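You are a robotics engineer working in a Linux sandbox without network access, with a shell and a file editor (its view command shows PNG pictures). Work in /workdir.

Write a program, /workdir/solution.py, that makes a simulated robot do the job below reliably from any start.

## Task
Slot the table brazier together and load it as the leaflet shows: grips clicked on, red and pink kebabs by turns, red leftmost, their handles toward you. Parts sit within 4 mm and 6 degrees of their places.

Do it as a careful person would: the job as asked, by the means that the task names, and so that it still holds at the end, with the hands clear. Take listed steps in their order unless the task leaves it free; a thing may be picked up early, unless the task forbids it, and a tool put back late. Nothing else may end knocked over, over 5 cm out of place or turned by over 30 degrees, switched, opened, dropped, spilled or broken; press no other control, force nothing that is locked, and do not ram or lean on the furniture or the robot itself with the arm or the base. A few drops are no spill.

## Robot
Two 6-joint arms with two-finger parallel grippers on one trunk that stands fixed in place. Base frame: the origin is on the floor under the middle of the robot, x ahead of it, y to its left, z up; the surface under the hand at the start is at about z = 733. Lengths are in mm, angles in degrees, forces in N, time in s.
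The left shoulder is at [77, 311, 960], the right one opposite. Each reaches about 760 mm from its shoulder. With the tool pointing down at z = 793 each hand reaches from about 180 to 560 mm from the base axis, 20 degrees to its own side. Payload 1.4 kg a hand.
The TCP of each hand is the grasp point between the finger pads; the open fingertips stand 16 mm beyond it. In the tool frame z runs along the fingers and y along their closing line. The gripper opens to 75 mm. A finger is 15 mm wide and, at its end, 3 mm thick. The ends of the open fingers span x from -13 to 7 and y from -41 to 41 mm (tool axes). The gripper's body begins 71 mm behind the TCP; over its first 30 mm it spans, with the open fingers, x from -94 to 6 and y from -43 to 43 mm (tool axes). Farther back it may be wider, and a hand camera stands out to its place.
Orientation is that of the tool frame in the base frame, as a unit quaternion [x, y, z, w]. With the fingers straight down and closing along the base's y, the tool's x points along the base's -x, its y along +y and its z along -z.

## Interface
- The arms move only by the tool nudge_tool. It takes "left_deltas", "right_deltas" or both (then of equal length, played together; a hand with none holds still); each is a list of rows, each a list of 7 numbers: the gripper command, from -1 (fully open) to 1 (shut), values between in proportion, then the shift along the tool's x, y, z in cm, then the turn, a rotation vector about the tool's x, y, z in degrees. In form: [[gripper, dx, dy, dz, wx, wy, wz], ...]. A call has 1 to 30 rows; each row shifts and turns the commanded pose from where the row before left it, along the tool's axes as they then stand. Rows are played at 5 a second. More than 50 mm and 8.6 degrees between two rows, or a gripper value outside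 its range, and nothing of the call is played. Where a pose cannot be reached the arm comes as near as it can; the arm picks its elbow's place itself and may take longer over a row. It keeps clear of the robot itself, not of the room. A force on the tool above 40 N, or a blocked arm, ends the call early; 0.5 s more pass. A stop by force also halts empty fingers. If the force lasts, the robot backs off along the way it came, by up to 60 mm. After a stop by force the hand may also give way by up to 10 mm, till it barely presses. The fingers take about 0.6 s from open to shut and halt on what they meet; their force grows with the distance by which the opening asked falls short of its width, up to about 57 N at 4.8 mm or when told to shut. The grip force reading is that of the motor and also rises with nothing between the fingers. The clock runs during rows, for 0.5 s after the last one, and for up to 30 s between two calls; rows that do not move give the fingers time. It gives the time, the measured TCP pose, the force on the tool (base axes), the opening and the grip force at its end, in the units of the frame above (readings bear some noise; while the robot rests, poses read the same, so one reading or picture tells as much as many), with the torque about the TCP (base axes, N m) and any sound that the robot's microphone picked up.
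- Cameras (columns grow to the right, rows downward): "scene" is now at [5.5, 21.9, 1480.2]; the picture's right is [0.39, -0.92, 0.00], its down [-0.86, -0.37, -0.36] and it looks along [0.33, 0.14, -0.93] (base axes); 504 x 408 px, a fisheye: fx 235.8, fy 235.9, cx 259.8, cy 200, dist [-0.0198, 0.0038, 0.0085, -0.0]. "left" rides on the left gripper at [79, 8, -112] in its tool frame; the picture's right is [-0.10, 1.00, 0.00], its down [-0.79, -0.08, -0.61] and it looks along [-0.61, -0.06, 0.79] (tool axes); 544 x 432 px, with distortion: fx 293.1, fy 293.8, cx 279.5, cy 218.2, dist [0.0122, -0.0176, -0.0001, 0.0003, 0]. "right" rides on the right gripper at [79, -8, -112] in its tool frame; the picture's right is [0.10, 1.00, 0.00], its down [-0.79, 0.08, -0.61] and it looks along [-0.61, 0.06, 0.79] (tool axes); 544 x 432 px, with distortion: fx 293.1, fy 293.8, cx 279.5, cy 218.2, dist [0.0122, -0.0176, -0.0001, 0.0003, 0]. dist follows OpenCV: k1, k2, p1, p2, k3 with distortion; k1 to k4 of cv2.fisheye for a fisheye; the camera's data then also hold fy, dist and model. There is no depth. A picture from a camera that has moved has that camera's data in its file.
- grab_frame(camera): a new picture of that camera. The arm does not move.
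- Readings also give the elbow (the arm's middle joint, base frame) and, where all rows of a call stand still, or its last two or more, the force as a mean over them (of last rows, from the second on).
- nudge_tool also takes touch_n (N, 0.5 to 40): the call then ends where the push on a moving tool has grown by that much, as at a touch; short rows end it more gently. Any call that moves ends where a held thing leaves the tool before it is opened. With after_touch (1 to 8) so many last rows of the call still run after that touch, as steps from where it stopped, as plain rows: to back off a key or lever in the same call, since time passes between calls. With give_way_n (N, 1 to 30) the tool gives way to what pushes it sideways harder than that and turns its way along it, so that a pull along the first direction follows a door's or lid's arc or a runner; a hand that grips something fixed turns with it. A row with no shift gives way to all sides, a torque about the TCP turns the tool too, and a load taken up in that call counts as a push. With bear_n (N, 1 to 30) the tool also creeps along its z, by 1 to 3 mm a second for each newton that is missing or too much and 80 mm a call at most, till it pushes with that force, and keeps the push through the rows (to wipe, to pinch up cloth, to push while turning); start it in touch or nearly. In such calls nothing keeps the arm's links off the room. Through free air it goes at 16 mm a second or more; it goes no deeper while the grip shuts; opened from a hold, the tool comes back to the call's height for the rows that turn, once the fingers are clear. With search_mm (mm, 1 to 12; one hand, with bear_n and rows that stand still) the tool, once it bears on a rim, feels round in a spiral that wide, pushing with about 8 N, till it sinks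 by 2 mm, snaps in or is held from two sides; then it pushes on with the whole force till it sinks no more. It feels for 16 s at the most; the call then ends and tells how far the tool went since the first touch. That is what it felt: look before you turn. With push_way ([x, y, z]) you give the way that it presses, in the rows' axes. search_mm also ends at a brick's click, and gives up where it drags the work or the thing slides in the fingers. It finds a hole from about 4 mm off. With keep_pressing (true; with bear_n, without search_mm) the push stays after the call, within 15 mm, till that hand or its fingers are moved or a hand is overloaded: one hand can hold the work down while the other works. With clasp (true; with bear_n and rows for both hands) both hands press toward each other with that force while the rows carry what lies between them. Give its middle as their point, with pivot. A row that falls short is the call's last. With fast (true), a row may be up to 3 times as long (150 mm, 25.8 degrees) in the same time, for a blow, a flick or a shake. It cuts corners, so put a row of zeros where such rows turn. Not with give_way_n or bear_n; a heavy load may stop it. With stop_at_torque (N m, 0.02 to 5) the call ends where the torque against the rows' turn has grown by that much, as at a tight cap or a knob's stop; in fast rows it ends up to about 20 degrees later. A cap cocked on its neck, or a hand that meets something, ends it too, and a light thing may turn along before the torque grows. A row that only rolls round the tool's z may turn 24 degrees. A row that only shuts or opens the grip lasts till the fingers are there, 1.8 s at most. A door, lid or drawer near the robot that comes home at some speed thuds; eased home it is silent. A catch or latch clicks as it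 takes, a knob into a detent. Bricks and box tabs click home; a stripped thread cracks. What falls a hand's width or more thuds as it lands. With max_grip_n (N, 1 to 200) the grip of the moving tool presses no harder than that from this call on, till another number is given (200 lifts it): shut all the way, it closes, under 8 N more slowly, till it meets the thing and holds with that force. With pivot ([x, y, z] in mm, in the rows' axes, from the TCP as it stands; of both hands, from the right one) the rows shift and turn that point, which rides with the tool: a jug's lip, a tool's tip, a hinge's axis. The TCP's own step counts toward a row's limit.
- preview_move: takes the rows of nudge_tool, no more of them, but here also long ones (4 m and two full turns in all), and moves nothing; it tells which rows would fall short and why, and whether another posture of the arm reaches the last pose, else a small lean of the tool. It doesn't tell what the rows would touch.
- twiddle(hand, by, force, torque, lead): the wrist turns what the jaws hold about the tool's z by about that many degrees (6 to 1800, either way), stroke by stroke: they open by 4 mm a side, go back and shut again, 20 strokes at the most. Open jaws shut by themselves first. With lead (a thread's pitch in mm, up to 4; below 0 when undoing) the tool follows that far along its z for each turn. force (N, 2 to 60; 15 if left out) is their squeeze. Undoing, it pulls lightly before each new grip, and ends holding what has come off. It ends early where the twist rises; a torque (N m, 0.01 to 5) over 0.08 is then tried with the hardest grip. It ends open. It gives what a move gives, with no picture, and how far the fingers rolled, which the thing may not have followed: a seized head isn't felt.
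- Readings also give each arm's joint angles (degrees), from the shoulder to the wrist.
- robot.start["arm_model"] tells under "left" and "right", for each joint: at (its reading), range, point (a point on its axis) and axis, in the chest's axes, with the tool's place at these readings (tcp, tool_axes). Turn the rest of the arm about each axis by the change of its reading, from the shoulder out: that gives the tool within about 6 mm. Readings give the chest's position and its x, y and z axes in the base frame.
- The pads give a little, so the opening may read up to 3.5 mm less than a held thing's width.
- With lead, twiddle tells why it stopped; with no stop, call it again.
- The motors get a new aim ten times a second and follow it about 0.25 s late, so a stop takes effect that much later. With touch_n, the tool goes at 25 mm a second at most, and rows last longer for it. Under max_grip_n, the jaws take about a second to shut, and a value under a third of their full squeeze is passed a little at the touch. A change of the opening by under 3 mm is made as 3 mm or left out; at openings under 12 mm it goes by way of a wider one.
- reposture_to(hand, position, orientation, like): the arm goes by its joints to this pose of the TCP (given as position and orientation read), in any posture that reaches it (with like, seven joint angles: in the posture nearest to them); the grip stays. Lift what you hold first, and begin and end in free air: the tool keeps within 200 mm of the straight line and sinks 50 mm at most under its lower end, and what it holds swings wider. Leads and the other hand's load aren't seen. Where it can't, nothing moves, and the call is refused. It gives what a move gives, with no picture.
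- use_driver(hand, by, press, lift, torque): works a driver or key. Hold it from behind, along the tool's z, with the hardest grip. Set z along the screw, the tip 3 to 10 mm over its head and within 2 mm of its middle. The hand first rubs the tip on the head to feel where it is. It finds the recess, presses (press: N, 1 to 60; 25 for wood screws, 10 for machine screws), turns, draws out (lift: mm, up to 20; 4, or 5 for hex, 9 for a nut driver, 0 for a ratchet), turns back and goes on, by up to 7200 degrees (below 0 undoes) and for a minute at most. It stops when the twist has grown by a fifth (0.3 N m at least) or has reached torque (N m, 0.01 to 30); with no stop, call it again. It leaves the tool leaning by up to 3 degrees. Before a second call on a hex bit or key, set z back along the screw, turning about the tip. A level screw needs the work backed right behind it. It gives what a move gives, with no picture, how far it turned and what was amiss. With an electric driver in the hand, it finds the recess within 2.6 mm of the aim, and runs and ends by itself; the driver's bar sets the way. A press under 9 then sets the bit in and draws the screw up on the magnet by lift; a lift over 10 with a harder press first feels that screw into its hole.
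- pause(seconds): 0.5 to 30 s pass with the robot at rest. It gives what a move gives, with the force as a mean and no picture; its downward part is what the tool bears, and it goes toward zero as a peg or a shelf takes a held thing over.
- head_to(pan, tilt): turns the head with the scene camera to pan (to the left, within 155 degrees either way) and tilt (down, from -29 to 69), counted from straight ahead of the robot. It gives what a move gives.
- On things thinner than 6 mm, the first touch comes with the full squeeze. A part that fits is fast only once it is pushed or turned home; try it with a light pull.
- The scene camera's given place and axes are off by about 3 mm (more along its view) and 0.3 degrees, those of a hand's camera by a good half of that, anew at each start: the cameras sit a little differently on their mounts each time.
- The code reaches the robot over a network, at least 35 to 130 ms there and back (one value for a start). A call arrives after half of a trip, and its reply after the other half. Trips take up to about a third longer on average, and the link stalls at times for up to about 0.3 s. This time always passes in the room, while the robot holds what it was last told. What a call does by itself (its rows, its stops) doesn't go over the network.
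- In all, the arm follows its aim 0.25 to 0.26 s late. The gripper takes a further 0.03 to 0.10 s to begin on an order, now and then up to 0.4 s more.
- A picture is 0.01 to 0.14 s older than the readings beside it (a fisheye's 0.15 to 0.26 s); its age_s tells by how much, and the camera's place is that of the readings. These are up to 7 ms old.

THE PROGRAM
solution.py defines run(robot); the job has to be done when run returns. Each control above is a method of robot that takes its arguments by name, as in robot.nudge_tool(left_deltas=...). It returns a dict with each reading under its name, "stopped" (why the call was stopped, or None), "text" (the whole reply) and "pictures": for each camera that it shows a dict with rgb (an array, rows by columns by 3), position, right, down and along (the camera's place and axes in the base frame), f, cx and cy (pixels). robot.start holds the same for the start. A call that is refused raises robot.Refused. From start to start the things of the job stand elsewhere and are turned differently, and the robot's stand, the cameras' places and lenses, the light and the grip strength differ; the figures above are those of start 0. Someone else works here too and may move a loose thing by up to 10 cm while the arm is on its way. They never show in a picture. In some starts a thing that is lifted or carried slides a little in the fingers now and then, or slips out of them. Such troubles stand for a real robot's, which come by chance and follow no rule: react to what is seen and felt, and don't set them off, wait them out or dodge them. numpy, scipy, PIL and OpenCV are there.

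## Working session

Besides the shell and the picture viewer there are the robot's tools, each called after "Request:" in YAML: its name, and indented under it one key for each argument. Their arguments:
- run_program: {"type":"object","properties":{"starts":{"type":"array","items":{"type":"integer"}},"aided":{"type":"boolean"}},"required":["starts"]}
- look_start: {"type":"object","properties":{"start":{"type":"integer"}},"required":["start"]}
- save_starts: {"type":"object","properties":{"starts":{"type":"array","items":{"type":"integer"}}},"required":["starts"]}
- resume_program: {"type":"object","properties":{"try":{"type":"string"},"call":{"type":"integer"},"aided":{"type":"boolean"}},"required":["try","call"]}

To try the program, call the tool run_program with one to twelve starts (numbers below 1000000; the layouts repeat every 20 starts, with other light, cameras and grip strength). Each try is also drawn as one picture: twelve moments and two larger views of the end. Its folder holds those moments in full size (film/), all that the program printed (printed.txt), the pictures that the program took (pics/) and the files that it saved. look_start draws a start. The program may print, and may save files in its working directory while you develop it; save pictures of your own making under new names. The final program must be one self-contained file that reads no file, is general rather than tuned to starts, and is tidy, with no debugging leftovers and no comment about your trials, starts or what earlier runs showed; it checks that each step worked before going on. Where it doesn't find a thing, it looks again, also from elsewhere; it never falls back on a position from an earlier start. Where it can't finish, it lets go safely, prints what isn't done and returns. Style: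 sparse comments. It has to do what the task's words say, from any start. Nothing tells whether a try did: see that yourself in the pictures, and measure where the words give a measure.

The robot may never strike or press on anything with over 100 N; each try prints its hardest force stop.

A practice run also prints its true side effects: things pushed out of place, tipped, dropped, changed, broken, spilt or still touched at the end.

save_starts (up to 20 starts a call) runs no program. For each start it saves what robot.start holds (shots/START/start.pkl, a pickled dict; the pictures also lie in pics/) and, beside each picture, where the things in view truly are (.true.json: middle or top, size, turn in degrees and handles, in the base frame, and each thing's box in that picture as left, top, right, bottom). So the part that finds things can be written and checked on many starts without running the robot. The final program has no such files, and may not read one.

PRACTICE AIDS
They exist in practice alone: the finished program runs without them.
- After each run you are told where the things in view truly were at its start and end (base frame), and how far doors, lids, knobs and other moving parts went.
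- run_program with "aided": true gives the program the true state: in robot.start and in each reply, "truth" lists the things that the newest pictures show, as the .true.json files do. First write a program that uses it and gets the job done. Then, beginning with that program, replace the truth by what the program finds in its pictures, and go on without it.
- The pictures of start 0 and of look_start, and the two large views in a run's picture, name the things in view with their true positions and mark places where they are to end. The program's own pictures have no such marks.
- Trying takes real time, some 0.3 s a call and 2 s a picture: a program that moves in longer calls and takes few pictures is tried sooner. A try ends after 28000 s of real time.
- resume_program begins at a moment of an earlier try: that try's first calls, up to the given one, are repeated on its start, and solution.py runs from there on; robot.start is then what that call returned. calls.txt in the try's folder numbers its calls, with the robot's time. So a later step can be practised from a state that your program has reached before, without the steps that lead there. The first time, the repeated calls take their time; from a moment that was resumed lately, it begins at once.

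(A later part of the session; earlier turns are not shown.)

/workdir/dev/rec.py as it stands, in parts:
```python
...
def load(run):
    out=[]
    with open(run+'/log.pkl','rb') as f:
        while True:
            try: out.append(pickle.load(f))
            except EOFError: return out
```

```bash
cd /workdir; cat dev/f.sh; cat dev/lg.py | head -30; ls runs/078_start402; cat runs/078_start402/printed.txt | tail -20
```

```text
#!/bin/bash
grep -v -E '^\s+(File|~|\^|self\.|return|raise|if |stopped|Dev\.|Traceback)' /workdir/runs/$1/dev.log | grep -v '^$' | sed -E 's/^(CHECKPOINT [0-9]+).*( g1:\S+ g2:\S+).*/\1\2/'
import sys,re,glob
"lg.py RUN [from_call [to_call]] [-p]: compact dev.log"
a=[x for x in sys.argv[1:] if x[0]!='-']; P='-p' in sys.argv; S='-s' in sys.argv
lo=int(a[1]) if len(a)>1 else 0; hi=int(a[2]) if len(a)>2 else 1e9; n=0; tb=None
for l in open(glob.glob(f'/workdir/runs/{a[0]}*/dev.log')[0]):
    m=re.match(r'(?:CHECKPOINT |  \[)(\d+)',l)
    if m: n=int(m[1])
    if not lo<=n<=hi: continue
    l=l.rstrip()
    if 'Traceback' in l: tb=[]; continue
    if tb is not None:
        m=re.match(r'  File .*line (\d+), in (\S+)',l)
        if m: tb.append(m[2]+':'+m[1])
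        elif l[:1] not in(' ',''): print('  !!',l,' '.join(tb[3:])); tb=None
        continue
    if not l: continue
    if l.startswith('CHECK'):
        w=l.split(); keep=[x for x in w[1:] if ':' not in x or float(x.split(':')[1].split('/')[0])>10 or float(x.split('/')[1])>4 or (x.count('/')==2 and 8<float(x.split('/')[2])<150)]
        print('CK',' '.join(keep))
    elif l.startswith('  ['):
        if P: print(l)
    elif l.split()[0]=='fills': pass
    elif not S or l.split()[0] in('choose','end','pocket','slide','relay','check'): print(' ',re.sub(r'\s+',' ',l.replace('np.float64','')).replace('[ ','[').strip()[:170])
calls.txt
ck0.pk
ck106.pk
ck117.pk
ck137.pk
ck146.pk
ck166.pk
ck176.pk
ck193.pk
ck202.pk
ck213.pk
ck223.pk
ck239.pk
ck255.pk
ck267.pk
ck279.pk
ck293.pk
ck308.pk
ck321.pk
ck330.pk
ck347.pk
ck357.pk
ck370.pk
ck381.pk
ck393.pk
ck40.pk
ck403.pk
ck415.pk
ck425.pk
ck439.pk
ck448.pk
ck460.pk
ck470.pk
ck483.pk
ck489.pk
ck50.pk
ck64.pk
ck74.pk
ck89.pk
dev.log
film
film.png
log.pkl
obs
pics
printed.txt
solution.py
setback: lost sight of grip2
setback: lost sight of grip2
setback: lost sight of grip2
the brazier is assembled and loaded
MEASURED worst 1.4 mm (briq), 1 deg
tilt 0
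```

```bash
cd /workdir; python3 dev/lg.py 078_start402 215 500 | cut -c1-200
```

```text
  at grasp [0.9 1.3 0.7]
  closed 35.4 [1.9 0.4 -0.2 -0.2 0.4 -0.3]
  in hand 35.4 [1.6 -0. 0.2 -0.1 0.1 0. ]
CK 223 Q1 clock 416 p2:11/1 t=602 M325
  put briquette2 right ('briquette', 1) [inf 2.2]
  blind [-1.2 0.9 20.7 -0. -0.1 -0. ]
  mouth [-1.1 1. 21.6 0.1 -0.5 -0. ] [0.4 0.2 0.3 0.4 0.4 0.2]
  halt 8.923593439602428 [-1. -0.2 7.8 -0.1 -0. -0.1]
  halt [0.8 -0.5 9.5 -0.1 0.1 -0.1]
  down [0.8 -0.5 9.5 -0.1 0.1 -0.1] [-0.1 -0.2 0.1]
  placed [-0.1 -0.9 -0.6 0.3 0.1 0.3]
CK 239 Q2 clock 441 p2:11/1 t=631 M325
  unsure grip1 []
  pocket grip1 [((0.24), (0.0)), ((0.56), (-0.57))]
  unsure grip2 [((0.24), (0.0)), ((0.56), (-0.57))]
  unsure grip2 [((0.44), (0.01)), ((0.33), (0.04))]
  unsure grip2 [((0.42), (0.01)), ((0.35), (0.04))]
  !! f_motion.Lost: lost sight of grip2 fetch:349 inspect:227
CK 255 Q2 clock 475 p2:11/1 g2:12/1/12 t=666 M325
  unsure grip2 [((0.42), (0.01)), ((0.35), (0.04))]
  unsure grip2 [((0.46), (0.0)), ((0.31), (-0.01))]
  unsure grip2 [((0.45), (0.0)), ((0.36), (0.04))]
  !! f_motion.Lost: lost sight of grip2 fetch:349 inspect:227
CK 267 Q2 clock 496 p2:11/1 g2:12/1/12 t=691 M325
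  unsure grip2 [((0.45), (0.0)), ((0.36), (0.04))]
  unsure grip2 [((0.34), (0.0)), ((0.34), (0.11))]
  unsure grip2 [((0.47), (0.0)), ((0.39), (0.08))]
  !! f_motion.Lost: lost sight of grip2 fetch:349 inspect:227
CK 279 Q2 clock 516 g2:10/1/9 t=713 M325
  unsure grip2 [((0.47), (0.0)), ((0.39), (0.08))]
  pocket grip2 [((0.57), (0.01)), ((0.36), (0.3))]
  choose ('right', 'grip1') ends [0. 11.5 10. 69.3 -69.3 69.3] 10.6
  at grasp [-1.2 -0.4 -0.2]
  closed 59.1 [-0.8 -0.7 -0.6 0.3 -0.3 -0.1]
  in hand 59.1 [-1.7 -0.1 0. 0.1 -0.6 -0.1]
CK 293 Q2 clock 535 p2:11/1 t=732 M325
  put grip1 right ('grip', 0) [inf inf]
  taking [0.9 1.2 -1.6]
  closed 12.3 [-0.4 0.1 -1.2 -0.1 0. -0.1]
CK 308 Q2 clock 559 p2:11/1 g1:7/0/20 t=759 M325
  put grip1 left ('grip', 0) [0.5 inf]
  blind [0.4 0.3 23.1 0.3 -0. 0.1]
  mouth [0.6 0.3 23.9 0.3 -0.1 -0.1] [0.4 0.4 0.6 0.4 0.5 0.5]
  dip (0, 0) [0. -0.7 11.4 0. -0. 0.2] [0.1 0.6 0.4]
  down [0.7 0.1 -0.9 -0.1 -0. -0. ] [-0.8 -0.1 2.1]
  placed [0. 0.1 -0.2 0.1 -0.1 -0.1]
CK 321 g1 clock 578 t=786 M325
  choose ('right', 'grip2') flat [0.9 0. 20.9 179.3 0. -15.7] 0.8
  at grasp [-0.9 0.2 -0.6]
  closed 12.3 [-0.3 1. -1.3 -0.1 -0. 0.2]
  in hand 12.3 [-0.2 0.1 -1. -0. 0.1 0.1]
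CK 330 g1 clock 594 t=797 M325
  put grip2 right ('grip', 1) [0.5 inf]
  blind [-0.5 0.1 24.1 0.2 0.1 -0. ]
  mouth [-0.7 0.2 24. 0. 0.2 0.1] [0.3 0.3 0.3 0.4 0.6 0.4]
  dip (0, 0) [-0.6 0.2 12.2 0. -0.1 -0.3] [0.6 -0.2 1.2]
  down [0.6 0.2 -0.1 -0.1 -0.1 -0.2] [-0.5 -0.2 2.9]
  press 6 [456.1 -94.5 871.5 0.3 169.9 0. ] [-0.5 -0.2 2.9] [5.1, 2.2, 8.1]
  press 12 [456.1 -94.8 871.4 0.4 170. 0.2] [-0.6 -0.6 1.9] [2.1, 1.7, 12.0]
  press 18 [456.2 -94. 871.3 0.3 169.9 0.3] [-0.7 -0. 1. ] [2.3, 1.3, 17.0]
  press 0.0 [455.2 -95. 867.3 0.4 170.1 -0.2] [-1.3 -0.5 -0.5] [2.1, 1.6, 21.3]
  placed [0.1 0.1 -0.1 -0.1 -0.1 -0.2]
CK 347 g2 clock 620 t=834 M325
  choose ('right', 'red_kebab1') flat [-126.4 0. 4.9 0. 164. 0. ] 1.9
  at grasp [-0.8 -0.7 -0.2]
  closed 15.1 [-0.4 1.3 -0.3 -0.1 0.1 -0.2]
  in hand 15.0 [-0.5 0. -0.1 0. 0.5 0.1]
CK 357 g2 clock 638 t=848 M325
  put red_kebab1 right ('red_kebab', 0) [1.]
  blind [-1. -0.3 16.6 0.1 -0.1 -0.2]
  mouth [-0.4 -0. 17.8 0.1 -0.6 -0.2] [0.4 0.5 0.4 0.5 0.2 0.2]
  down [0.8 -0.2 -0.4 -0.2 -0.3 -0.2] [0.8 0.2 0.3]
  placed [0.9 -0.1 0.1 -0.8 0. -0.1]
CK 370 r1 clock 660 t=876 M325
  choose ('right', 'red_kebab2') flat [-112.7 0. 5. 0. 172. 0. ] 0.6
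  at grasp [1. -1.3 -0.4]
  closed 15.0 [1.9 1.7 -1.4 -0.1 0.3 0. ]
  in hand 15.0 [2.2 0. -1.1 0. 0.6 0. ]
CK 381 r1 clock 678 t=889 M325
  put red_kebab2 right ('red_kebab', 1) [0.4]
  blind [0.2 0.1 16.1 -0.1 0.1 -0.1]
  mouth [1.2 -0.7 16.5 -0.1 -0.3 -0.3] [0.3 0.5 0.7 0.4 0.3 0.2]
  down [-0.1 0.8 -0.9 -0.2 -0. 0.2] [-0.1 0.5 0.6]
  placed [0.5 0.4 -0.2 0.2 -0.2 -0.1]
CK 393 r2 clock 698 t=914 M325
  choose ('right', 'red_kebab3') flat [-112.7 0. 5. 0. 172. 0. ] 0.5
  at grasp [-0.3 1.4 -0.4]
  closed 15.1 [-0.6 -1.8 -1.9 0.2 -0.1 0.3]
  in hand 15.1 [-0.7 0. -1.5 0. 0.4 0.1]
CK 403 r2 clock 716 t=927 M325
  put red_kebab3 right ('red_kebab', 2) [0.3]
  blind [-1.2 -0.2 15.5 0. -0.1 -0. ]
  mouth [-1.3 0.1 16.2 -0. -0.6 0. ] [0.3 0.4 0.4 0.4 0.2 0.2]
  down [0.6 0.4 -0.8 0.1 0.1 -0.1] [0.7 0.4 0.9]
  placed [0.6 0.2 0.1 0.7 0.1 0.1]
CK 415 r3 clock 737 t=951 M325
  choose ('right', 'pink_kebab2') edge [-44.2 0. 7.2 0. 156. 0. ] 4.4
  at grasp [0.7 1. -0.2]
  closed 22.6 [2.5 -0.7 -0.6 0.2 0. 0. ]
  in hand 22.6 [1.9 0.3 5.1 -0.9 -2.2 0.9]
CK 425 r3 clock 755 p2:14/0 t=968 M325
  put pink_kebab2 right ('pink_kebab', 0) [3.2]
  blind [-0.8 -0.8 14.1 0.1 0.1 -0.2]
  mouth [-1. -1.6 15. 0. 0.1 -0.4] [1.1 0.3 0.3 1.5 0.2 0.2]
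  down [1.1 0.2 -1.8 0. 0.1 -0.3] [1.1 0.4 -0.1]
  placed [0.1 0. 0.1 -0.6 0.1 -0.1]
CK 439 p2 clock 778 t=996 M325
  choose ('right', 'pink_kebab1') edge [-22. 0. 7.1 0. 164. 0. ] 3.2
  at grasp [0.8 -0.2 0.6]
  closed 23.7 [0.9 0.5 0.4 -0.2 0.1 -0.4]
  in hand 23.7 [0.3 -0. 0.9 -0.3 -0.3 0. ]
CK 448 p2 clock 794 t=1011 M325
  put pink_kebab1 right ('pink_kebab', 1) [2.4]
  blind [-1. -0.5 14.6 0.2 0.3 -0.1]
  mouth [-1.5 -1.1 14.2 0.4 0.6 -0.1] [0.5 0.3 0.3 1.3 0.2 0.2]
  down [-0.6 0.8 -0.4 0.1 -0. 0.1] [-0.6 0.7 1.1]
  placed [1. 0.2 0.2 -0. -0.2 -0.2]
CK 460 p1 clock 814 t=1037 M325
  choose ('right', 'pink_kebab3') edge [-48.4 0. 6.7 0. 132. 0. ] 6.8
  at grasp [1.3 0.8 -0.8]
  closed 21.9 [1.2 0.8 -2.3 -0.2 0.1 -0.5]
  in hand 21.9 [0.1 0.2 0.2 0.2 -0.5 0.6]
CK 470 p1 clock 831 p3:11/0 t=1054 M325
  put pink_kebab3 right ('pink_kebab', 2) [3.4]
  blind [1.2 -0.6 15.5 -0.3 0.2 -0.1]
  mouth [-0.6 -0.9 16. -0. 0.2 -0.1] [0.7 0.4 0.5 1.6 0.3 0.2]
  down [1.2 -0.4 0.1 0.2 -0.7 -0.4] [1.2 -0.1 1. ]
  placed [1.2 -0.1 -0.2 0.7 -0.1 -0.1]
CK 483 p3 clock 854 t=1089 M325
  check red_kebab1 10 0.98 [2. -0.3 0.4 -0.8 -0.1 -0.1] [2.]
  check red_kebab2 25 0.84 [0.4 -0.6 0.2 0.1 0. -0.1] [0.5]
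  check red_kebab3 22 0.78 [-0.5 0.6 0.1 1.5 -0.1 0. ] [0.6]
  check pink_kebab1 27 0.76 [0.6 0.6 0.3 -0.6 0. -0.1] [0.5]
  check pink_kebab2 31 0.88 [-0.3 0.6 0.8 -0. -0.1 0.3] [0.5]
  check pink_kebab3 19 0.94 [0.5 -0.1 -0.4 1.4 0. -0.1] [0.6]
  check grip1 11 0.75 [-0. 0.1 -0.2 -0.9 -0.6 0.7] [0.6]
  check grip2 7 0.85 [-0.1 0.1 -0. 0. -0.3 -0.3] [0.6]
  check red_kebab1 22 0.97 [1.1 -0.1 0.8 -2.7 -0. 0. ] [0.5]
  check red_kebab2 21 0.99 [0.8 -0.5 0.1 0.5 -0.1 0.1] [0.4]
  check red_kebab3 22 0.81 [0. 0.9 0.3 1.7 -0. 0.1] [0.4]
  check pink_kebab1 29 0.97 [1. 0.7 0.2 -0.5 -0.2 0.1] [0.4]
  check pink_kebab2 25 1.0 [0.2 0.7 0.7 1.5 -0. 0.4] [0.4]
  check pink_kebab3 20 0.9 [1.1 0.3 -0.4 1.6 -0.1 0.3] [0.4]
  check grip1 0 0.0 [-0.2 -0.1 -0.2 -0.8 -0.6 0.7] [0.5]
  check grip2 12 0.92 [0.1 0.1 -0.1 0.2 -0.3 -0.3] [0.4]
CK 489 end t=1106 M325
```

```bash
cd /workdir; cat src/h_grasps.py
```

```text
from g_looking import *  # DEV


# ---------------------------------------------------------------- grasps

X_AXIS, Y_AXIS = np.eye(3)[:2]
GRASP = np.dtype([("pose", float, (4, 4)), ("held", float, (4, 4)), ("style", "U5")] + [
    (field, float) for field in ("cost", "give", "run", "push", "lift", "width", "opening", "force")])
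TIP_GAP = 1.5


def span(limit, step):
    return np.arange(-limit, limit + 1, step)


def grasp(pose, held, style, cost, width, opening, give=0.0, run=12.0, push=0.0, lift=40.0, force=200):
    """The tool comes along its z for `run`, to `pose` on the thing and `push` beyond; once lifted, it is at `held`."""
    return tuple(map(locals().get, GRASP.names))


def pinches(points, closing, leans, bite, width, opening, cost=0.0, style="flat", at=np.eye(4), **more):
    """Tool poses on a thing. The fingertips reach `bite` past a point, or up to `give` less where the table is in
    the way, and lean from the thing's upright about the closing line."""
    rows = []
    for (k, point), y, lean in itertools.product(enumerate(points), (closing, -closing), leans):
        T = at @ frame(np.cross(UP, y), y, -UP, point) @ turn("y", lean) @ shift(z=bite - 16)
        rows.append(grasp(T, T, style, cost + 0.5 * (k > 0), width, opening, **more))
    return rows


def ledge_pinches():
    """Pinches on the ledge of a fallen end plate. Taken askew, the plate turns square to the pads as it lifts."""
    rows = []
    for face, sign, skew, lean in itertools.product((1, -1), (1, -1), span(35, 5), span(45, 15)):
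        y, z = sign * UP, -face * Y_AXIS
        square = frame(np.cross(y, z), y, z, (0, face * 9.5, LEDGE - 2))
        T = square @ turn("x", skew) @ turn("y", lean)
        width = 4 * np.cos(skew * DEG) + 12.5 * abs(np.sin(skew * DEG))
        opening = 2 * round(max(width + 9, 19) / 2)
        tips = np.array(list(itertools.product((-5.5, 6.5), (-opening / 2 - 3, opening / 2 + 3), (16,))))
        depth = ((face * carry(T, tips)[:, 1]).min() - 2) / -(face * T[1, 2])
        push = (opening - width) / 2 * abs(np.tan(skew * DEG)) + 2
        held = square @ turn("y", lean) @ shift(z=-10 - abs(skew) / 10)
        cost = 2 + (skew / 18) ** 2 + (lean / 40) ** 2
        rows.append(grasp(T @ shift(z=depth), held, "skew", cost, 4, opening, push=push, lift=75))
    return rows


def rims(*places):
    return [shift(x, 0, z) @ turn("y", angle) for x, z, angle in places]


FEET = rims((0, 0, 180), (60, 0, 180), (-60, 0, 180))
END_RIMS = rims((90, 15, 90), (-90, 15, -90), (0, TAB_TOP, 0), (46, 95, 0), (-46, 95, 0), (79, 95, 0), (-79, 95, 0))
TEETH = rims(*[(x, 75, 0) for x in span(76, 38)])


def rim_pinches(places):
    """Pinches on the raised rims of a fallen plate, askew like those on a ledge."""
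    rows = []
    for rim, skew in itertools.product(places, (22, 29, 36, 43, -22, -29, -36, -43)):
        for square, *_ in pinches([(0, 0, 0)], Y_AXIS, span(40, 20), 14, 3, 20, at=rim):
            T = square @ shift(z=9) @ turn("x", skew) @ shift(z=-9)
            cost = 2.5 + (skew / 20) ** 2 + (skew / 40) ** 20 + abs(rim[0, 3]) / 60
            rows.append(grasp(T, square, "skew", cost, 3, 20, run=28, lift=110))
    return rows


FOOT_PINCHES = [row for rim in FEET for row in pinches([(0, 0, 0)], Y_AXIS, span(40, 20), 24, 3, 24, 1, at=rim)]
GRASPS = dict(
    base=pinches([(x, y, 14) for x in (0, 60, -60) for y in (101, -101)], Y_AXIS, span(20, 10), 3, 3, 22)
    + pinches([(x, 0, 14) for x in (148.5, -148.5)], X_AXIS, span(20, 10), 3, 3, 22),
    end_plate=pinches([(0, 0, 96), (35, 0, 80), (-35, 0, 80)], Y_AXIS, span(50, 10), 8, 3, 24)
    + pinches([(0, 0, 110)], X_AXIS, span(40, 10), 8, 30, 46, 1.5, "edge")
    + FOOT_PINCHES + ledge_pinches() + rim_pinches(FEET + END_RIMS),
    side_plate=pinches([(0, 0, 55), (38, 0, 55), (-38, 0, 55)], Y_AXIS, span(54, 9), 10, 3, 22)
    + FOOT_PINCHES + rim_pinches(FEET + TEETH),
    grate=pinches([(0, 0, 19)], X_AXIS, span(32, 8), 11, 5.5, 28, lift=90),
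    briquette=[row for opening, cost in ((60, 0), (48, 0.8)) for row in pinches(
        [(0, 0, 0), (22, 0, 0), (-22, 0, 0)], Y_AXIS, span(60, 10), 11, 36, opening, cost, "edge", give=7, force=20)]
    + [row for roll, width in ((0, 36), (30, 31), (-30, 31)) for row in pinches(
        [(x, 0, 0) for x in (0, 15, -15, 30, -30)], Y_AXIS, span(40, 20), 1, width, width + 10, 3, "edge",
        turn("x", roll), force=20)],
    grip=pinches([(0, 0, 16)], Y_AXIS, span(40, 10), 11, 13, 30, give=4)
    + [row for at in turn("x", [90, -90]) for row in
       pinches([(0, 0, 0)], X_AXIS, span(30, 10), 6, 60, 75, 0, "ends", shift(z=10) @ at, give=5)
       + pinches([(0, 0, 0)], Y_AXIS, span(15, 15), 6, 26, 42, 0, "width", shift(z=13) @ at, give=5)]
    + pinches([(0, 0, 0)], X_AXIS, span(40, 10), 8, 60, 75, 2, "ends", shift(z=6) @ turn("x", 180)),
    red_kebab=pinches([(-112, 0, 0), (-125, 0, 0)], Y_AXIS, span(48, 8), 11, 16.5, 32, give=4, force=22)
    + [row for bite, cost in ((9, 4), (1, 5)) for row in pinches(
        [(-20, 0, 0), (-41, 0, 0)], Y_AXIS, span(48, 12), bite, 28, 40, cost, "edge", force=6)],
    # Mince dents under any grip that could hold the skewer level by its handle. It rolls square to the pads.
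    pink_kebab=[(turn("x", roll) @ pose, *rest)
                for roll, bite, cost in ((0, 11, 0), (0, 6, 1.2), (10, 6, 2), (-10, 6, 2), (0, 1, 5))
                for pose, *rest in pinches([(-20, 0, 0), (-41, 0, 0)], Y_AXIS, span(48, 8), bite, 23, 32, cost, "edge",
                                           give=max(bite - 5, 0), force=4)])


@functools.lru_cache
def sound_grasps(kind):
    def sound(g):
        hand, own = hand_shape("left", g.opening), carry(inv(g.pose @ shift(z=g.push)), SHAPES[kind].skin)
        body = inside(hand, own[own[:, 2] < -67]).min(initial=9)
        return body > 1 and inside(SHAPES[kind], carry(g.pose, hand.skin)).min() > 0.2

    choices = np.array(GRASPS[kind], GRASP).view(np.recarray)
    return choices[list(map(sound, choices))]


def grasps(kind):
    """The grasps in which the open hand keeps clear of the thing itself."""
    return sound_grasps(kind).copy()


def lowest(hand, tools, openings):
    """Height over the table of the open hand's lowest corner."""
    out = np.zeros(len(tools))
    for size in set(openings):
        out[openings == size] = carry(tools[openings == size], hand_shape(hand, size).corners)[..., 2].min(-1)
    return out - TABLE


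def grasps_at(hand, kind, T):
    """The grasps on a thing at T that its support leaves room for."""
    choices = grasps(kind)
    tools = T @ choices.pose
    height = carry(T, SHAPES[kind].corners)[:, 2].min() - TABLE
    support = height * (height > 2) * (choices.give > 0)
    back = np.maximum(support + TIP_GAP - lowest(hand, tools, choices.opening), 0) / np.maximum(-tools[:, 2, 2], 1e-3)
    choices.cost[(choices.style == "skew") & (T[2, 2] > 0.9)] = np.inf
    choices.cost += np.where((back <= choices.give) & (tools[:, 2, 2] < -0.3), 0.2 * back, np.inf)
    retreat = shift(z=-np.minimum(back, choices.give))
    choices.pose, choices.held = choices.pose @ retreat, choices.held @ retreat
    return choices


def grounded(shape, T):
    return shift(z=TABLE - carry(T, shape.corners)[..., 2].min(-1)) @ T


def settled(shape, T):
    """The pose that a thing left nearly upright on the table rocks into."""
    return grounded(shape, shift(*T[:3, 3]) @ turn("z", heading(T)) if T[2, 2] > 0.9 else T)


def headroom(belief, name, T, tools):
    """The lift that brings the fingertips clear of the thing's top."""
    return carry(T, belief.shape(name).corners)[:, 2].max() - carry(tools, [(0, 0, 16)])[..., 0, 2] + 15


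def tilt(tools):
    return np.arccos(np.clip(-tools[..., 2, 2], -1, 1)) / DEG


def awkwardness(belief, hand, tools, lifted, least=2.5):
    """Cost of working with the tool in these poses; infinite out of reach."""
    spare = np.minimum(belief.solve(hand, tools)[1], belief.solve(hand, lifted)[1])
    clear = body_room(carry(tools, [(86, 0, -119)]))[..., 0] > 9
    return np.where(clear & (spare > least), (tilt(tools) / 40) ** 2 + 8 / np.maximum(spare, 1), np.inf)


def rate(belief, hand, name, T, choices, rise=0.0, least=2.5, tightest=2.0):
    """Cost of each grasp while the thing is at T; infinite where it cannot be done."""
    tools = T @ choices.pose
    lifted = shift(z=np.maximum(headroom(belief, name, T, tools), np.maximum(choices.lift, rise))) @ tools
    cost = awkwardness(belief, hand, tools @ shift(z=choices.push), lifted @ shift(z=choices.push), least)
    possible = np.isfinite(cost + choices.cost) & (lowest(hand, tools, choices.opening) > 0)
    cost[~possible] = np.inf
    ignore = [name, OTHER[hand]] + ["tray"] * ("kebab" in name)
    for size in set(choices.opening[possible]):
        k = np.flatnonzero((choices.opening == size) & possible)
        poses = np.array([tools[k], lifted[k], tools[k] @ shift(z=-choices.run[k])])
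        room = clearance(belief, hand, poses, size, ignore, {}, 12, 12).min(0)
        cost[k] += np.where(room > tightest, 0.2 * (12 - room), np.inf)
    return cost


def straddles(belief, names, tools, openings):
    """Whether a rim of one of the named things would come between the fingertips."""
    tips = np.column_stack(grid((-5.5, 6.5), np.linspace(-0.55, 0.55, 25), 16))
    tips = np.einsum("nij,npj->npi", tools[:, :3, :3], tips * (1 + np.outer(openings - 1, Y_AXIS))[:, None])
    return distance_to(belief, names, tips + tools[:, None, :3, 3] + 2 * UP, 5).min(1) < 0


def burden(belief, name, others):
    """Cost for other things that lie in the way of lifting this one."""
    lifted = carry(shift(z=np.arange(8, 60, 2.5)) @ belief.pose(name), belief.shape(name).skin)
    return min((distance_to(belief, set(others) - {name}, lifted, 5) < 0).sum() / 4, 20)


def taking_costs(giver, hold, local, choices, costs):
    """Adds to the costs of the other hand's grasps for nearness to a hand that holds the thing at `local`."""
    costs = np.array(costs)
    for size in set(choices.opening[np.isfinite(costs)]):
        k = np.flatnonzero((choices.opening == size) & np.isfinite(costs))
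        tools = local @ choices.pose[k] @ shift(z=[[0], [-25], [-50]])
        points = carry(tools, hand_shape(OTHER[giver], size).skin)
        apart = np.min([inside(hand_shape(giver, w), points).min((0, 2)) for w in (hold.width, hold.opening)], 0)
        costs[k] += np.where(apart > 7.5, 30 / np.maximum(apart, 1), np.inf)
    return costs
```

```bash
cd /workdir; cat dev/driver.py | head -150; sed -n 415,425p runs/078_start402/calls.txt | cut -c1-250
```

```text
import sys,os; sys.path[:0]=['/workdir/src','/workdir/dev']
import traceback
from j_job import *
from hook import *
notes(); watch(Watcher)
RESUME=None
STEPS=999
DROPS={}
TOPPLE={}
OFFSET={}
UNTIL=99
class Dev(Job):
    steps=0; doom=None; tested=set(); dice=np.random.default_rng(int(os.getcwd().split('start')[-1])+1000*int(os.getcwd().split('/')[-1][:3]))
    def step(s):
        checkpoint(s,' '.join(map(short,list(s.placed)[-1:]))+f" clock {s.reply['clock']:.0f} "+(errs(s.belief,s.robot.truth) if s.robot.truth else ''))
        Dev.steps+=1
        if Dev.steps>STEPS or len(s.placed)>=UNTIL: raise KeyboardInterrupt
        return Job.step(s)
    def seize(s,hand,name,g):
        Dev.doom=None; Job.seize(s,hand,name,g)
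        if name not in Dev.tested and Dev.dice.random()<DROPS.get(KINDS[name],0):
            Dev.doom=30. if Dev.dice.random()<0.3 else Dev.dice.uniform(80,380)
        Dev.tested.add(name)
    def carry_on(s,hand,name,due):
        if KINDS[name] in TOPPLE and s.belief.things[name].parent:
            ang=TOPPLE.pop(KINDS[name]); B=s.belief; sh=B.shape(name); local=inv(B.relative(name,hand)[0])
            x,y,a=Dev.dice.uniform((230,-150,0),(560,520,360),(8000,3)).T
            rest=shift(x,y)@turn('z',a); P=shift(z=45 if 'kebab' in name else 8)@grounded(sh,rest@turn('x',ang))
            room=floor_room(B,set(B.things)-{name},grounded(sh,rest@turn('x',90)),sh.skin)
            ok=np.argsort(-room*((B.solve(hand,P@local)[1]>5)&(B.solve(hand,shift(z=90)@P@local)[1]>5)))[:200]
            k=next(k for k in ok if clearance(B,hand,P[k]@local)>1)
            s.go(hand,shift(z=60)@P[k]@local); s.glide(hand,P[k]@local); log('    TOPPLE',to_vector(P[k]))
            s.jaws(hand,70); s.glide(hand,shift(z=80)@B.pose(hand)); s.jaws(hand,0,6); raise Setback('toppled')
        return Job.carry_on(s,hand,name,due)
    def put(s,hand,name,place):
        if 'all' in OFFSET and 'kebab' in name and (name,) not in Dev.tested:
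            Dev.tested.add((name,)); OFFSET[KINDS[name]]=(Dev.dice.uniform(3,OFFSET['all'])*Dev.dice.choice((-1,1)),0,0); log('    by',OFFSET[KINDS[name]])
        if KINDS[name] not in OFFSET: return Job.put(s,hand,name,place)
        p=copy.copy(place); p.pose=place.pose@shift(*OFFSET.pop(KINDS[name])); log('    OFFSET',name)
        Job.put(s,hand,name,p); s.placed[name]=place
    def play(s,hand,commands,**o):
        B=s.belief
        if Dev.doom is not None and B.held(hand) and commands.any():
            P=forward(hand,commands); way=np.r_[0,np.cumsum(gap(P[:-1],P[1:])[0])]
            if way[-1]>Dev.doom:
                k=int(np.searchsorted(way,Dev.doom)); Dev.doom=None
                Job.play(s,hand,commands[:k+1],**o); s.command[hand]=commands[k]; s.aim[hand]=B.joints[hand]
                log('    DROP',B.held(hand),centre(B,B.held(hand)[0]))
                s.jaws(hand,min(75,B.opening[hand]+30)); s.jaws(hand,0,6)
                return 'the held thing left the tool'
            Dev.doom-=way[-1]
        return Job.play(s,hand,commands,**o)
def run(robot):
    R=Dev(Recorder(robot))
    if RESUME: restore(R,*RESUME)
    try: R.work()
    except KeyboardInterrupt: pass
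    except Exception: log(traceback.format_exc())
    checkpoint(R,'end')
    if UNTIL>50:
        try:
            import measure
            tr=R.robot.grab_frame(camera='scene')['truth']
            measure.check('MEASURED',';'.join('%s %s %s %s'%(*t['centre'],t['yaw']) for t in tr)); print('tilt',max(min(t['tilt'],abs(180-t['tilt'])) for t in tr if 'briq' not in t['name']))
        except Exception as e: print('measure failed',repr(e))
415 737.0 s grab_frame
416 743.1 s nudge_tool
417 743.8 s nudge_tool
418 747.7 s nudge_tool
419 747.8 s grab_frame
420 748.9 s nudge_tool
421 750.1 s nudge_tool
422 751.2 s nudge_tool
423 752.4 s nudge_tool
424 754.6 s nudge_tool
425 754.6 s grab_frame
```

```bash
cd /workdir; cat dev/hook.py | head -90; cat dev/rec.py | head -40
```

```text
import sys,os,time,pickle; sys.path[:0]=['/workdir/src','/workdir/dev']
import d_vision, g_looking
from draw import *
from rec import Recorder
np.set_printoptions(precision=1,suppress=True,linewidth=170)
LOG=None; T0=time.time()
def log(*a):
    global LOG
    if LOG is None: LOG=open('dev.log','a')
    print(*a,file=LOG,flush=True)
def truth_things(B,truth,sig=1.5,seed=0):
    cnt={}; rng=np.random.default_rng(seed)
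    for t in truth:
        k,T=true_pose(t); sg=[sig,sig,.3,.1,.1,1]
        if 'plate' in k: sg=[sig,sig,.5,1,.3,1]
        if k in('grate','briquette','grip'): T[2,3]+=TABLE-carry(T,SHAPES[k].corners)[:,2].min()
        if t['tilt']>45: sg=[sig,.5,sig,.5,1,.5] if k=='grip' else [2,2,2,2,2,2]
        if 'kebab' in k:
            sg=[2,sig,.5,3,1,1]; T[2,3]=751.7
        cnt[k]=cnt.get(k,0)+1; n=k if k in('base','grate') else f'{k}{cnt[k]}'; B.put(n,k,T,sg)
        if k=='end_plate' and t['tilt'] in(98,99) and t['centre'][2]<=745: snap(B,n)
    sp=min(B.named('side_plate'),key=lambda n:B.pose(n)[0,3])
    B.put('rack','rack',shift(*B.pose(sp)[:2,3],TABLE)@turn('z',-90),[1]*6)
    kb=B.named('red_kebab','pink_kebab')
    B.put('tray','tray',shift(*np.mean([carry(B.pose(n),[[-35,0,0]])[0] for n in kb],0)[:2],TABLE)@turn('z',heading(B.pose(kb[0]))),[2,2,.3,.1,.1,1])
    B.fence=np.array([B.pose('tray')[1,3]-380,B.pose('rack')[1,3]+450])
def watch(cls):
    "logs each observation and keeps picture + belief"
    pic,obs=cls.picture,cls.observe
    def picture(s,c):
        s._view=pic(s,c); s._before=pickle.dumps(slim(s.belief)); return s._view
    def observe(s,c,focus=(),*a,**k):
        r=obs(s,c,focus,*a,**k); n=s.robot.n
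        txt=' '.join(f"{short(n_)}{'*' if n_ in focus else ''}:{f.seen:.0f}/{f.quality*100:.0f}/{f.step:.1f}" for n_,f in r.items())
        log(f'  [{n}] {c[0].upper()} {txt}')
        v=s._view; os.makedirs('obs',exist_ok=True)
        pickle.dump((c,dict(rgb=v.rgb.astype('u1'),f=v.focal[0],fy=v.focal[1],cx=v.centre[0],cy=v.centre[1],dist=v.dist,model='fish' if v.fisheye else ''),s._before,slim(s.belief),txt),open(f'obs/{n}.pk','wb'))
        return r
    cls.picture,cls.observe=picture,observe
def slim(B):
    import copy; B=copy.copy(B); return B
def slim_view(v):
    import copy; v=copy.copy(v); v.rgb=v.log=v.features=None; return v
def short(n): return {'end_':'E','side':'S','grat':'G','briq':'Q','grip':'g','red_':'r','pink':'p','base':'B','tray':'T'}.get(n[:4],n)+(n[-1] if n[-1].isdigit() else '')
def checkpoint(R,tag=''):
    d={k:v for k,v in R.__dict__.items() if k not in('robot','_view','_before','reply','view','shots')}
    d['lens']={k:slim_view(v) for k,v in d['lens'].items()}; pickle.dump(d,open(f'ck{R.robot.n}.pk','wb')); log(f'CHECKPOINT {R.robot.n} {tag} t={time.time()-T0:.0f} M{__import__("resource").getrusage(0).ru_maxrss//1000}')
def restore(R,run,n):
    R.__dict__.update(pickle.load(open(f'/workdir/runs/{run}/ck{n}.pk','rb'))); R.robot.n=n; up(R.belief); R.take(R.robot.start)
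    for p in R.placed.values(): p.__dict__.setdefault('on','base')
    R.missed=[m for m in R.missed if len(m)==3]
def state(R,h):
    r=R.reply; return f"lag{R.lag(h)} F{np.array(r[h+'_wrist_force'])} w{r[h+'_grip_width']} gf{r[h+'_gripper_force']} {r['stopped'] or ''}"
def snap(B,name):
    T=B.pose(name); p=T[:3,3]
    W=shift(p[0],p[1],0)@turn('z',heading(T))@turn('x',99.0); W[2,3]+=TABLE-carry(W,B.shape(name).corners)[:,2].min()
    B.put(name,'end_plate',W,[.2]*6); B.loosen(name,[1.5,1.5,0,0,0,1],shift(*carry(W,[(0,0,62)])[0]))
def upgrade(R):
    B=R.belief
    up(B)
def up(B):
    B.__dict__.setdefault('on_edge',set())
    if not hasattr(B,'pressing'): B.pressing=dict.fromkeys(HANDS,0.0)
    if not hasattr(B,'quirky'):
        B.quirky=dict.fromkeys(HANDS,np.zeros(6))
        for h in HANDS: B.renew((h,'quirk'),[.01]*6)
    return B
def tr(R,key):
    return [(t['centre'],t['yaw'],t['tilt']) for t in R.robot.truth if key in t['name']]

def err(B,n,tr):
    k=B.things[n].kind; T=B.pose(n); c=carry(T,[SHAPES[k].middle])[0]
    ts=[true_pose(t)[1] for t in tr if KIND.get(t['name'])==k]
    if not ts: return ''
    W=min(ts,key=lambda W:norm(carry(W,[SHAPES[k].middle])[0]-c))
    return f"{norm(carry(W,[SHAPES[k].middle])[0]-c):.0f}/{abs(wrap(heading(T)-heading(W),180)):.0f}"+(f"/{np.arccos(np.clip(T[:3,2]@W[:3,2],-1,1))/DEG:.0f}" if k in('grip','end_plate') else '')
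def errs(B,tr): return ' '.join(f'{short(n)}:{err(B,n,tr)}' for n in B.things if err(B,n,tr))
def notes():
    for m in ('g_looking','i_handling','j_job'): __import__(m).note=lambda *a:log('   ',*a)
import pickle,copy,os,time
class Recorder:
    "wraps the robot; logs calls and replies"
    def __init__(s,robot):
        s.r=robot; s.start=robot.start; s.Refused=robot.Refused; s.n=0; s.npic=0; s.f=open('log.pkl','ab'); s.truth=robot.start.get('truth')
        s.dump('start',{},robot.start)
    def dump(s,name,kw,r):
        r=dict(r); r['pictures']={c:{k:v for k,v in p.items() if k!='rgb'} for c,p in (r.get('pictures') or {}).items()}
        pickle.dump((s.n,name,kw,r),s.f); s.f.flush()
    def __getattr__(s,name):
        f=getattr(s.r,name)
        def g(**kw):
            s.n+=1; r=f(**kw); s.dump(name,kw,r)
            if r.get('truth') is not None: s.truth=r['truth']
            return r
        return g
def load(run):
    out=[]
    with open(run+'/log.pkl','rb') as f:
        while True:
            try: out.append(pickle.load(f))
            except EOFError: return out
```

```bash
cd /workdir/dev; cat > t96.py <<'EOF'
import sys,glob,numpy as np
from rec import load
run=glob.glob(f'/workdir/runs/{sys.argv[1]}*')[0]; lo,hi=int(sys.argv[2]),int(sys.argv[3])
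for n,name,kw,r in load(run):
    if lo<=n<=hi and name!='grab_frame':
        h='left' if 'left_deltas' in kw else 'right'
        rows=kw.get(h+'_deltas',[[0]])
        print(n,name[:5],h[0],len(rows),'g%.2f'%rows[0][0],{k:v for k,v in kw.items() if 'deltas' not in k},r[h+'_position'],'w',r[h+'_grip_width'],'gf',r[h+'_gripper_force'],'F',r[h+'_wrist_force'],r['stopped'] or '',r.get('heard') or '')
EOF
python3 t96.py 078_start402 416 483
```

```text
416 nudge l 23 g0.20 {} [140.3, 416.4, 1002.0] w 30.3 gf 0.0 F [-1.1, 1.0, -0.5]  
417 nudge r 1 g0.15 {'max_grip_n': 200} [339.5, -32.6, 894.9] w 31.9 gf 0.0 F [0.9, 0.5, -0.3]  
418 nudge r 15 g0.15 {} [442.7, -436.8, 791.4] w 31.9 gf 0.0 F [0.8, 0.2, 1.0]  
420 nudge r 2 g0.15 {} [445.5, -435.0, 791.0] w 31.9 gf 0.0 F [-0.9, -0.4, 0.3]  
421 nudge r 3 g0.15 {} [445.3, -435.4, 769.6] w 31.9 gf 0.1 F [-0.6, -0.5, 2.7]  
422 nudge r 3 g0.15 {} [450.8, -434.4, 757.4] w 31.9 gf 0.1 F [-4.1, 1.1, 1.5]  
423 nudge r 1 g1.00 {'max_grip_n': np.float64(4.0)} [452.5, -434.5, 758.1] w 22.6 gf 7.0 F [-2.4, -0.4, 1.3]  
424 nudge r 8 g1.00 {} [454.0, -433.4, 797.7] w 22.6 gf 8.4 F [0.9, -0.6, -2.9]  
426 nudge r 24 g1.00 {} [411.9, 76.5, 899.1] w 22.6 gf 7.6 F [-4.3, -4.7, -1.3]  
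428 nudge l 19 g0.20 {} [439.3, 255.8, 947.5] w 30.3 gf 0.1 F [-3.2, -2.6, 0.0]  
429 nudge r 6 g1.00 {} [411.2, 77.4, 867.7] w 22.6 gf 7.5 F [-3.1, -4.6, -2.2]  
432 nudge r 2 g1.00 {} [412.4, 79.1, 870.1] w 22.6 gf 7.1 F [1.8, 1.5, 0.4]  
433 nudge r 2 g1.00 {} [412.7, 78.0, 869.2] w 22.6 gf 7.7 F [1.1, 0.9, -3.3]  
434 nudge r 2 g1.00 {} [411.8, 79.5, 869.7] w 22.6 gf 7.3 F [6.9, 6.7, -1.2]  
435 nudge r 6 g1.00 {} [413.1, 79.3, 851.1] w 22.6 gf 7.5 F [0.3, 0.1, 1.3]  
436 nudge r 3 g1.00 {} [413.6, 78.5, 850.8] w 22.6 gf 7.5 F [4.0, 4.8, 0.4]  
437 nudge r 1 g0.15 {'max_grip_n': np.float64(4.0)} [413.3, 78.7, 850.4] w 31.6 gf 0.1 F [0.7, 0.3, 1.1]  
438 nudge r 6 g0.15 {} [413.0, 76.3, 889.9] w 31.6 gf 0.1 F [6.7, 8.5, 1.1]  
440 nudge l 19 g0.20 {} [138.4, 417.2, 1002.7] w 30.3 gf 0.1 F [0.9, 1.1, 0.9]  
441 nudge r 1 g0.15 {'max_grip_n': 200} [412.8, 75.8, 889.7] w 31.6 gf 0.0 F [4.0, 4.9, 1.1]  
442 nudge r 15 g0.15 {} [453.0, -292.0, 789.5] w 31.6 gf 0.1 F [-4.4, 0.0, 1.9]  
444 nudge r 3 g0.15 {} [454.6, -291.2, 768.2] w 31.6 gf 0.1 F [0.3, -0.4, 2.1]  
445 nudge r 3 g0.15 {} [458.3, -291.4, 757.5] w 31.6 gf 0.1 F [-0.9, 0.0, 1.4]  
446 nudge r 1 g1.00 {'max_grip_n': np.float64(4.0)} [458.3, -291.7, 757.5] w 23.7 gf 5.5 F [-1.0, -0.3, 2.0]  
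447 nudge r 8 g1.00 {} [459.9, -291.6, 798.2] w 23.7 gf 4.1 F [-0.2, -0.6, -3.5]  
449 nudge r 18 g1.00 {} [435.2, 2.8, 894.6] w 23.7 gf 4.1 F [-6.3, -5.6, -2.0]  
451 nudge l 19 g0.20 {} [371.3, 129.1, 992.6] w 30.3 gf 0.0 F [5.0, 0.2, 1.3]  
452 nudge r 6 g1.00 {} [431.5, 1.7, 862.9] w 23.7 gf 4.1 F [-1.8, -0.9, -0.8]  
455 nudge r 2 g1.00 {} [433.3, 2.6, 865.2] w 23.7 gf 4.6 F [-5.1, -4.9, -2.4]  
456 nudge r 6 g1.00 {} [432.2, 3.6, 848.1] w 23.7 gf 4.4 F [1.0, 0.3, 4.5]  
457 nudge r 3 g1.00 {} [434.2, 4.2, 849.7] w 23.7 gf 4.3 F [-5.8, -4.7, -1.9]  
458 nudge r 1 g0.15 {'max_grip_n': np.float64(4.0)} [433.8, 4.6, 849.9] w 31.6 gf 0.1 F [-0.3, 0.4, -0.4]  
459 nudge r 7 g0.15 {} [437.3, 5.2, 895.1] w 31.6 gf 0.0 F [-2.3, -2.7, -1.1]  
461 nudge l 19 g0.20 {} [137.2, 417.6, 1003.0] w 30.3 gf 0.2 F [1.8, 1.7, 2.3]  
462 nudge r 1 g0.15 {'max_grip_n': 200} [437.5, 5.4, 895.4] w 31.6 gf 0.0 F [-1.5, -1.1, -1.2]  
463 nudge r 14 g0.15 {} [424.8, -345.4, 786.2] w 31.6 gf 0.1 F [0.9, -0.4, 1.7]  
465 nudge r 2 g0.15 {} [428.3, -342.9, 786.7] w 31.6 gf 0.1 F [-2.0, -0.6, 0.7]  
466 nudge r 3 g0.15 {} [427.1, -341.7, 764.5] w 31.6 gf 0.1 F [-1.2, -0.5, 3.3]  
467 nudge r 3 g0.15 {} [438.2, -341.1, 755.4] w 31.6 gf 0.1 F [-1.7, -0.3, 3.2]  
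468 nudge r 1 g1.00 {'max_grip_n': np.float64(4.0)} [439.5, -342.5, 755.5] w 21.9 gf 8.7 F [-0.9, 0.3, 0.0]  
469 nudge r 7 g1.00 {} [442.5, -341.9, 796.1] w 21.9 gf 8.7 F [0.1, -0.9, -4.4]  
471 nudge r 16 g1.00 {} [405.7, -74.0, 888.9] w 21.9 gf 8.3 F [-0.1, -0.5, 1.3]  
473 nudge l 16 g0.20 {} [429.9, 53.8, 978.0] w 30.3 gf 0.1 F [1.0, 0.0, 0.5]  
474 nudge r 6 g1.00 {} [406.7, -72.6, 861.2] w 21.9 gf 8.8 F [-0.7, -0.1, 1.4]  
477 nudge r 2 g1.00 {} [406.8, -72.2, 860.3] w 21.9 gf 7.9 F [-0.5, -0.6, 0.3]  
478 nudge r 2 g1.00 {} [407.8, -71.7, 861.5] w 21.9 gf 9.0 F [-2.6, -3.3, -0.8]  
479 nudge r 6 g1.00 {} [408.4, -71.8, 844.7] w 17.4 gf 15.7 F [-2.2, -2.6, 0.0]  
480 nudge r 3 g1.00 {} [408.9, -72.0, 844.4] w 18.1 gf 7.8 F [-1.5, -2.1, 2.7]  
481 nudge r 1 g0.15 {'max_grip_n': np.float64(4.0)} [408.9, -71.9, 844.6] w 32.2 gf 0.0 F [-0.5, 0.9, -0.9]  
482 nudge r 6 g0.15 {} [411.7, -70.1, 885.4] w 32.2 gf 0.0 F [-0.3, -0.2, -2.4]  
```

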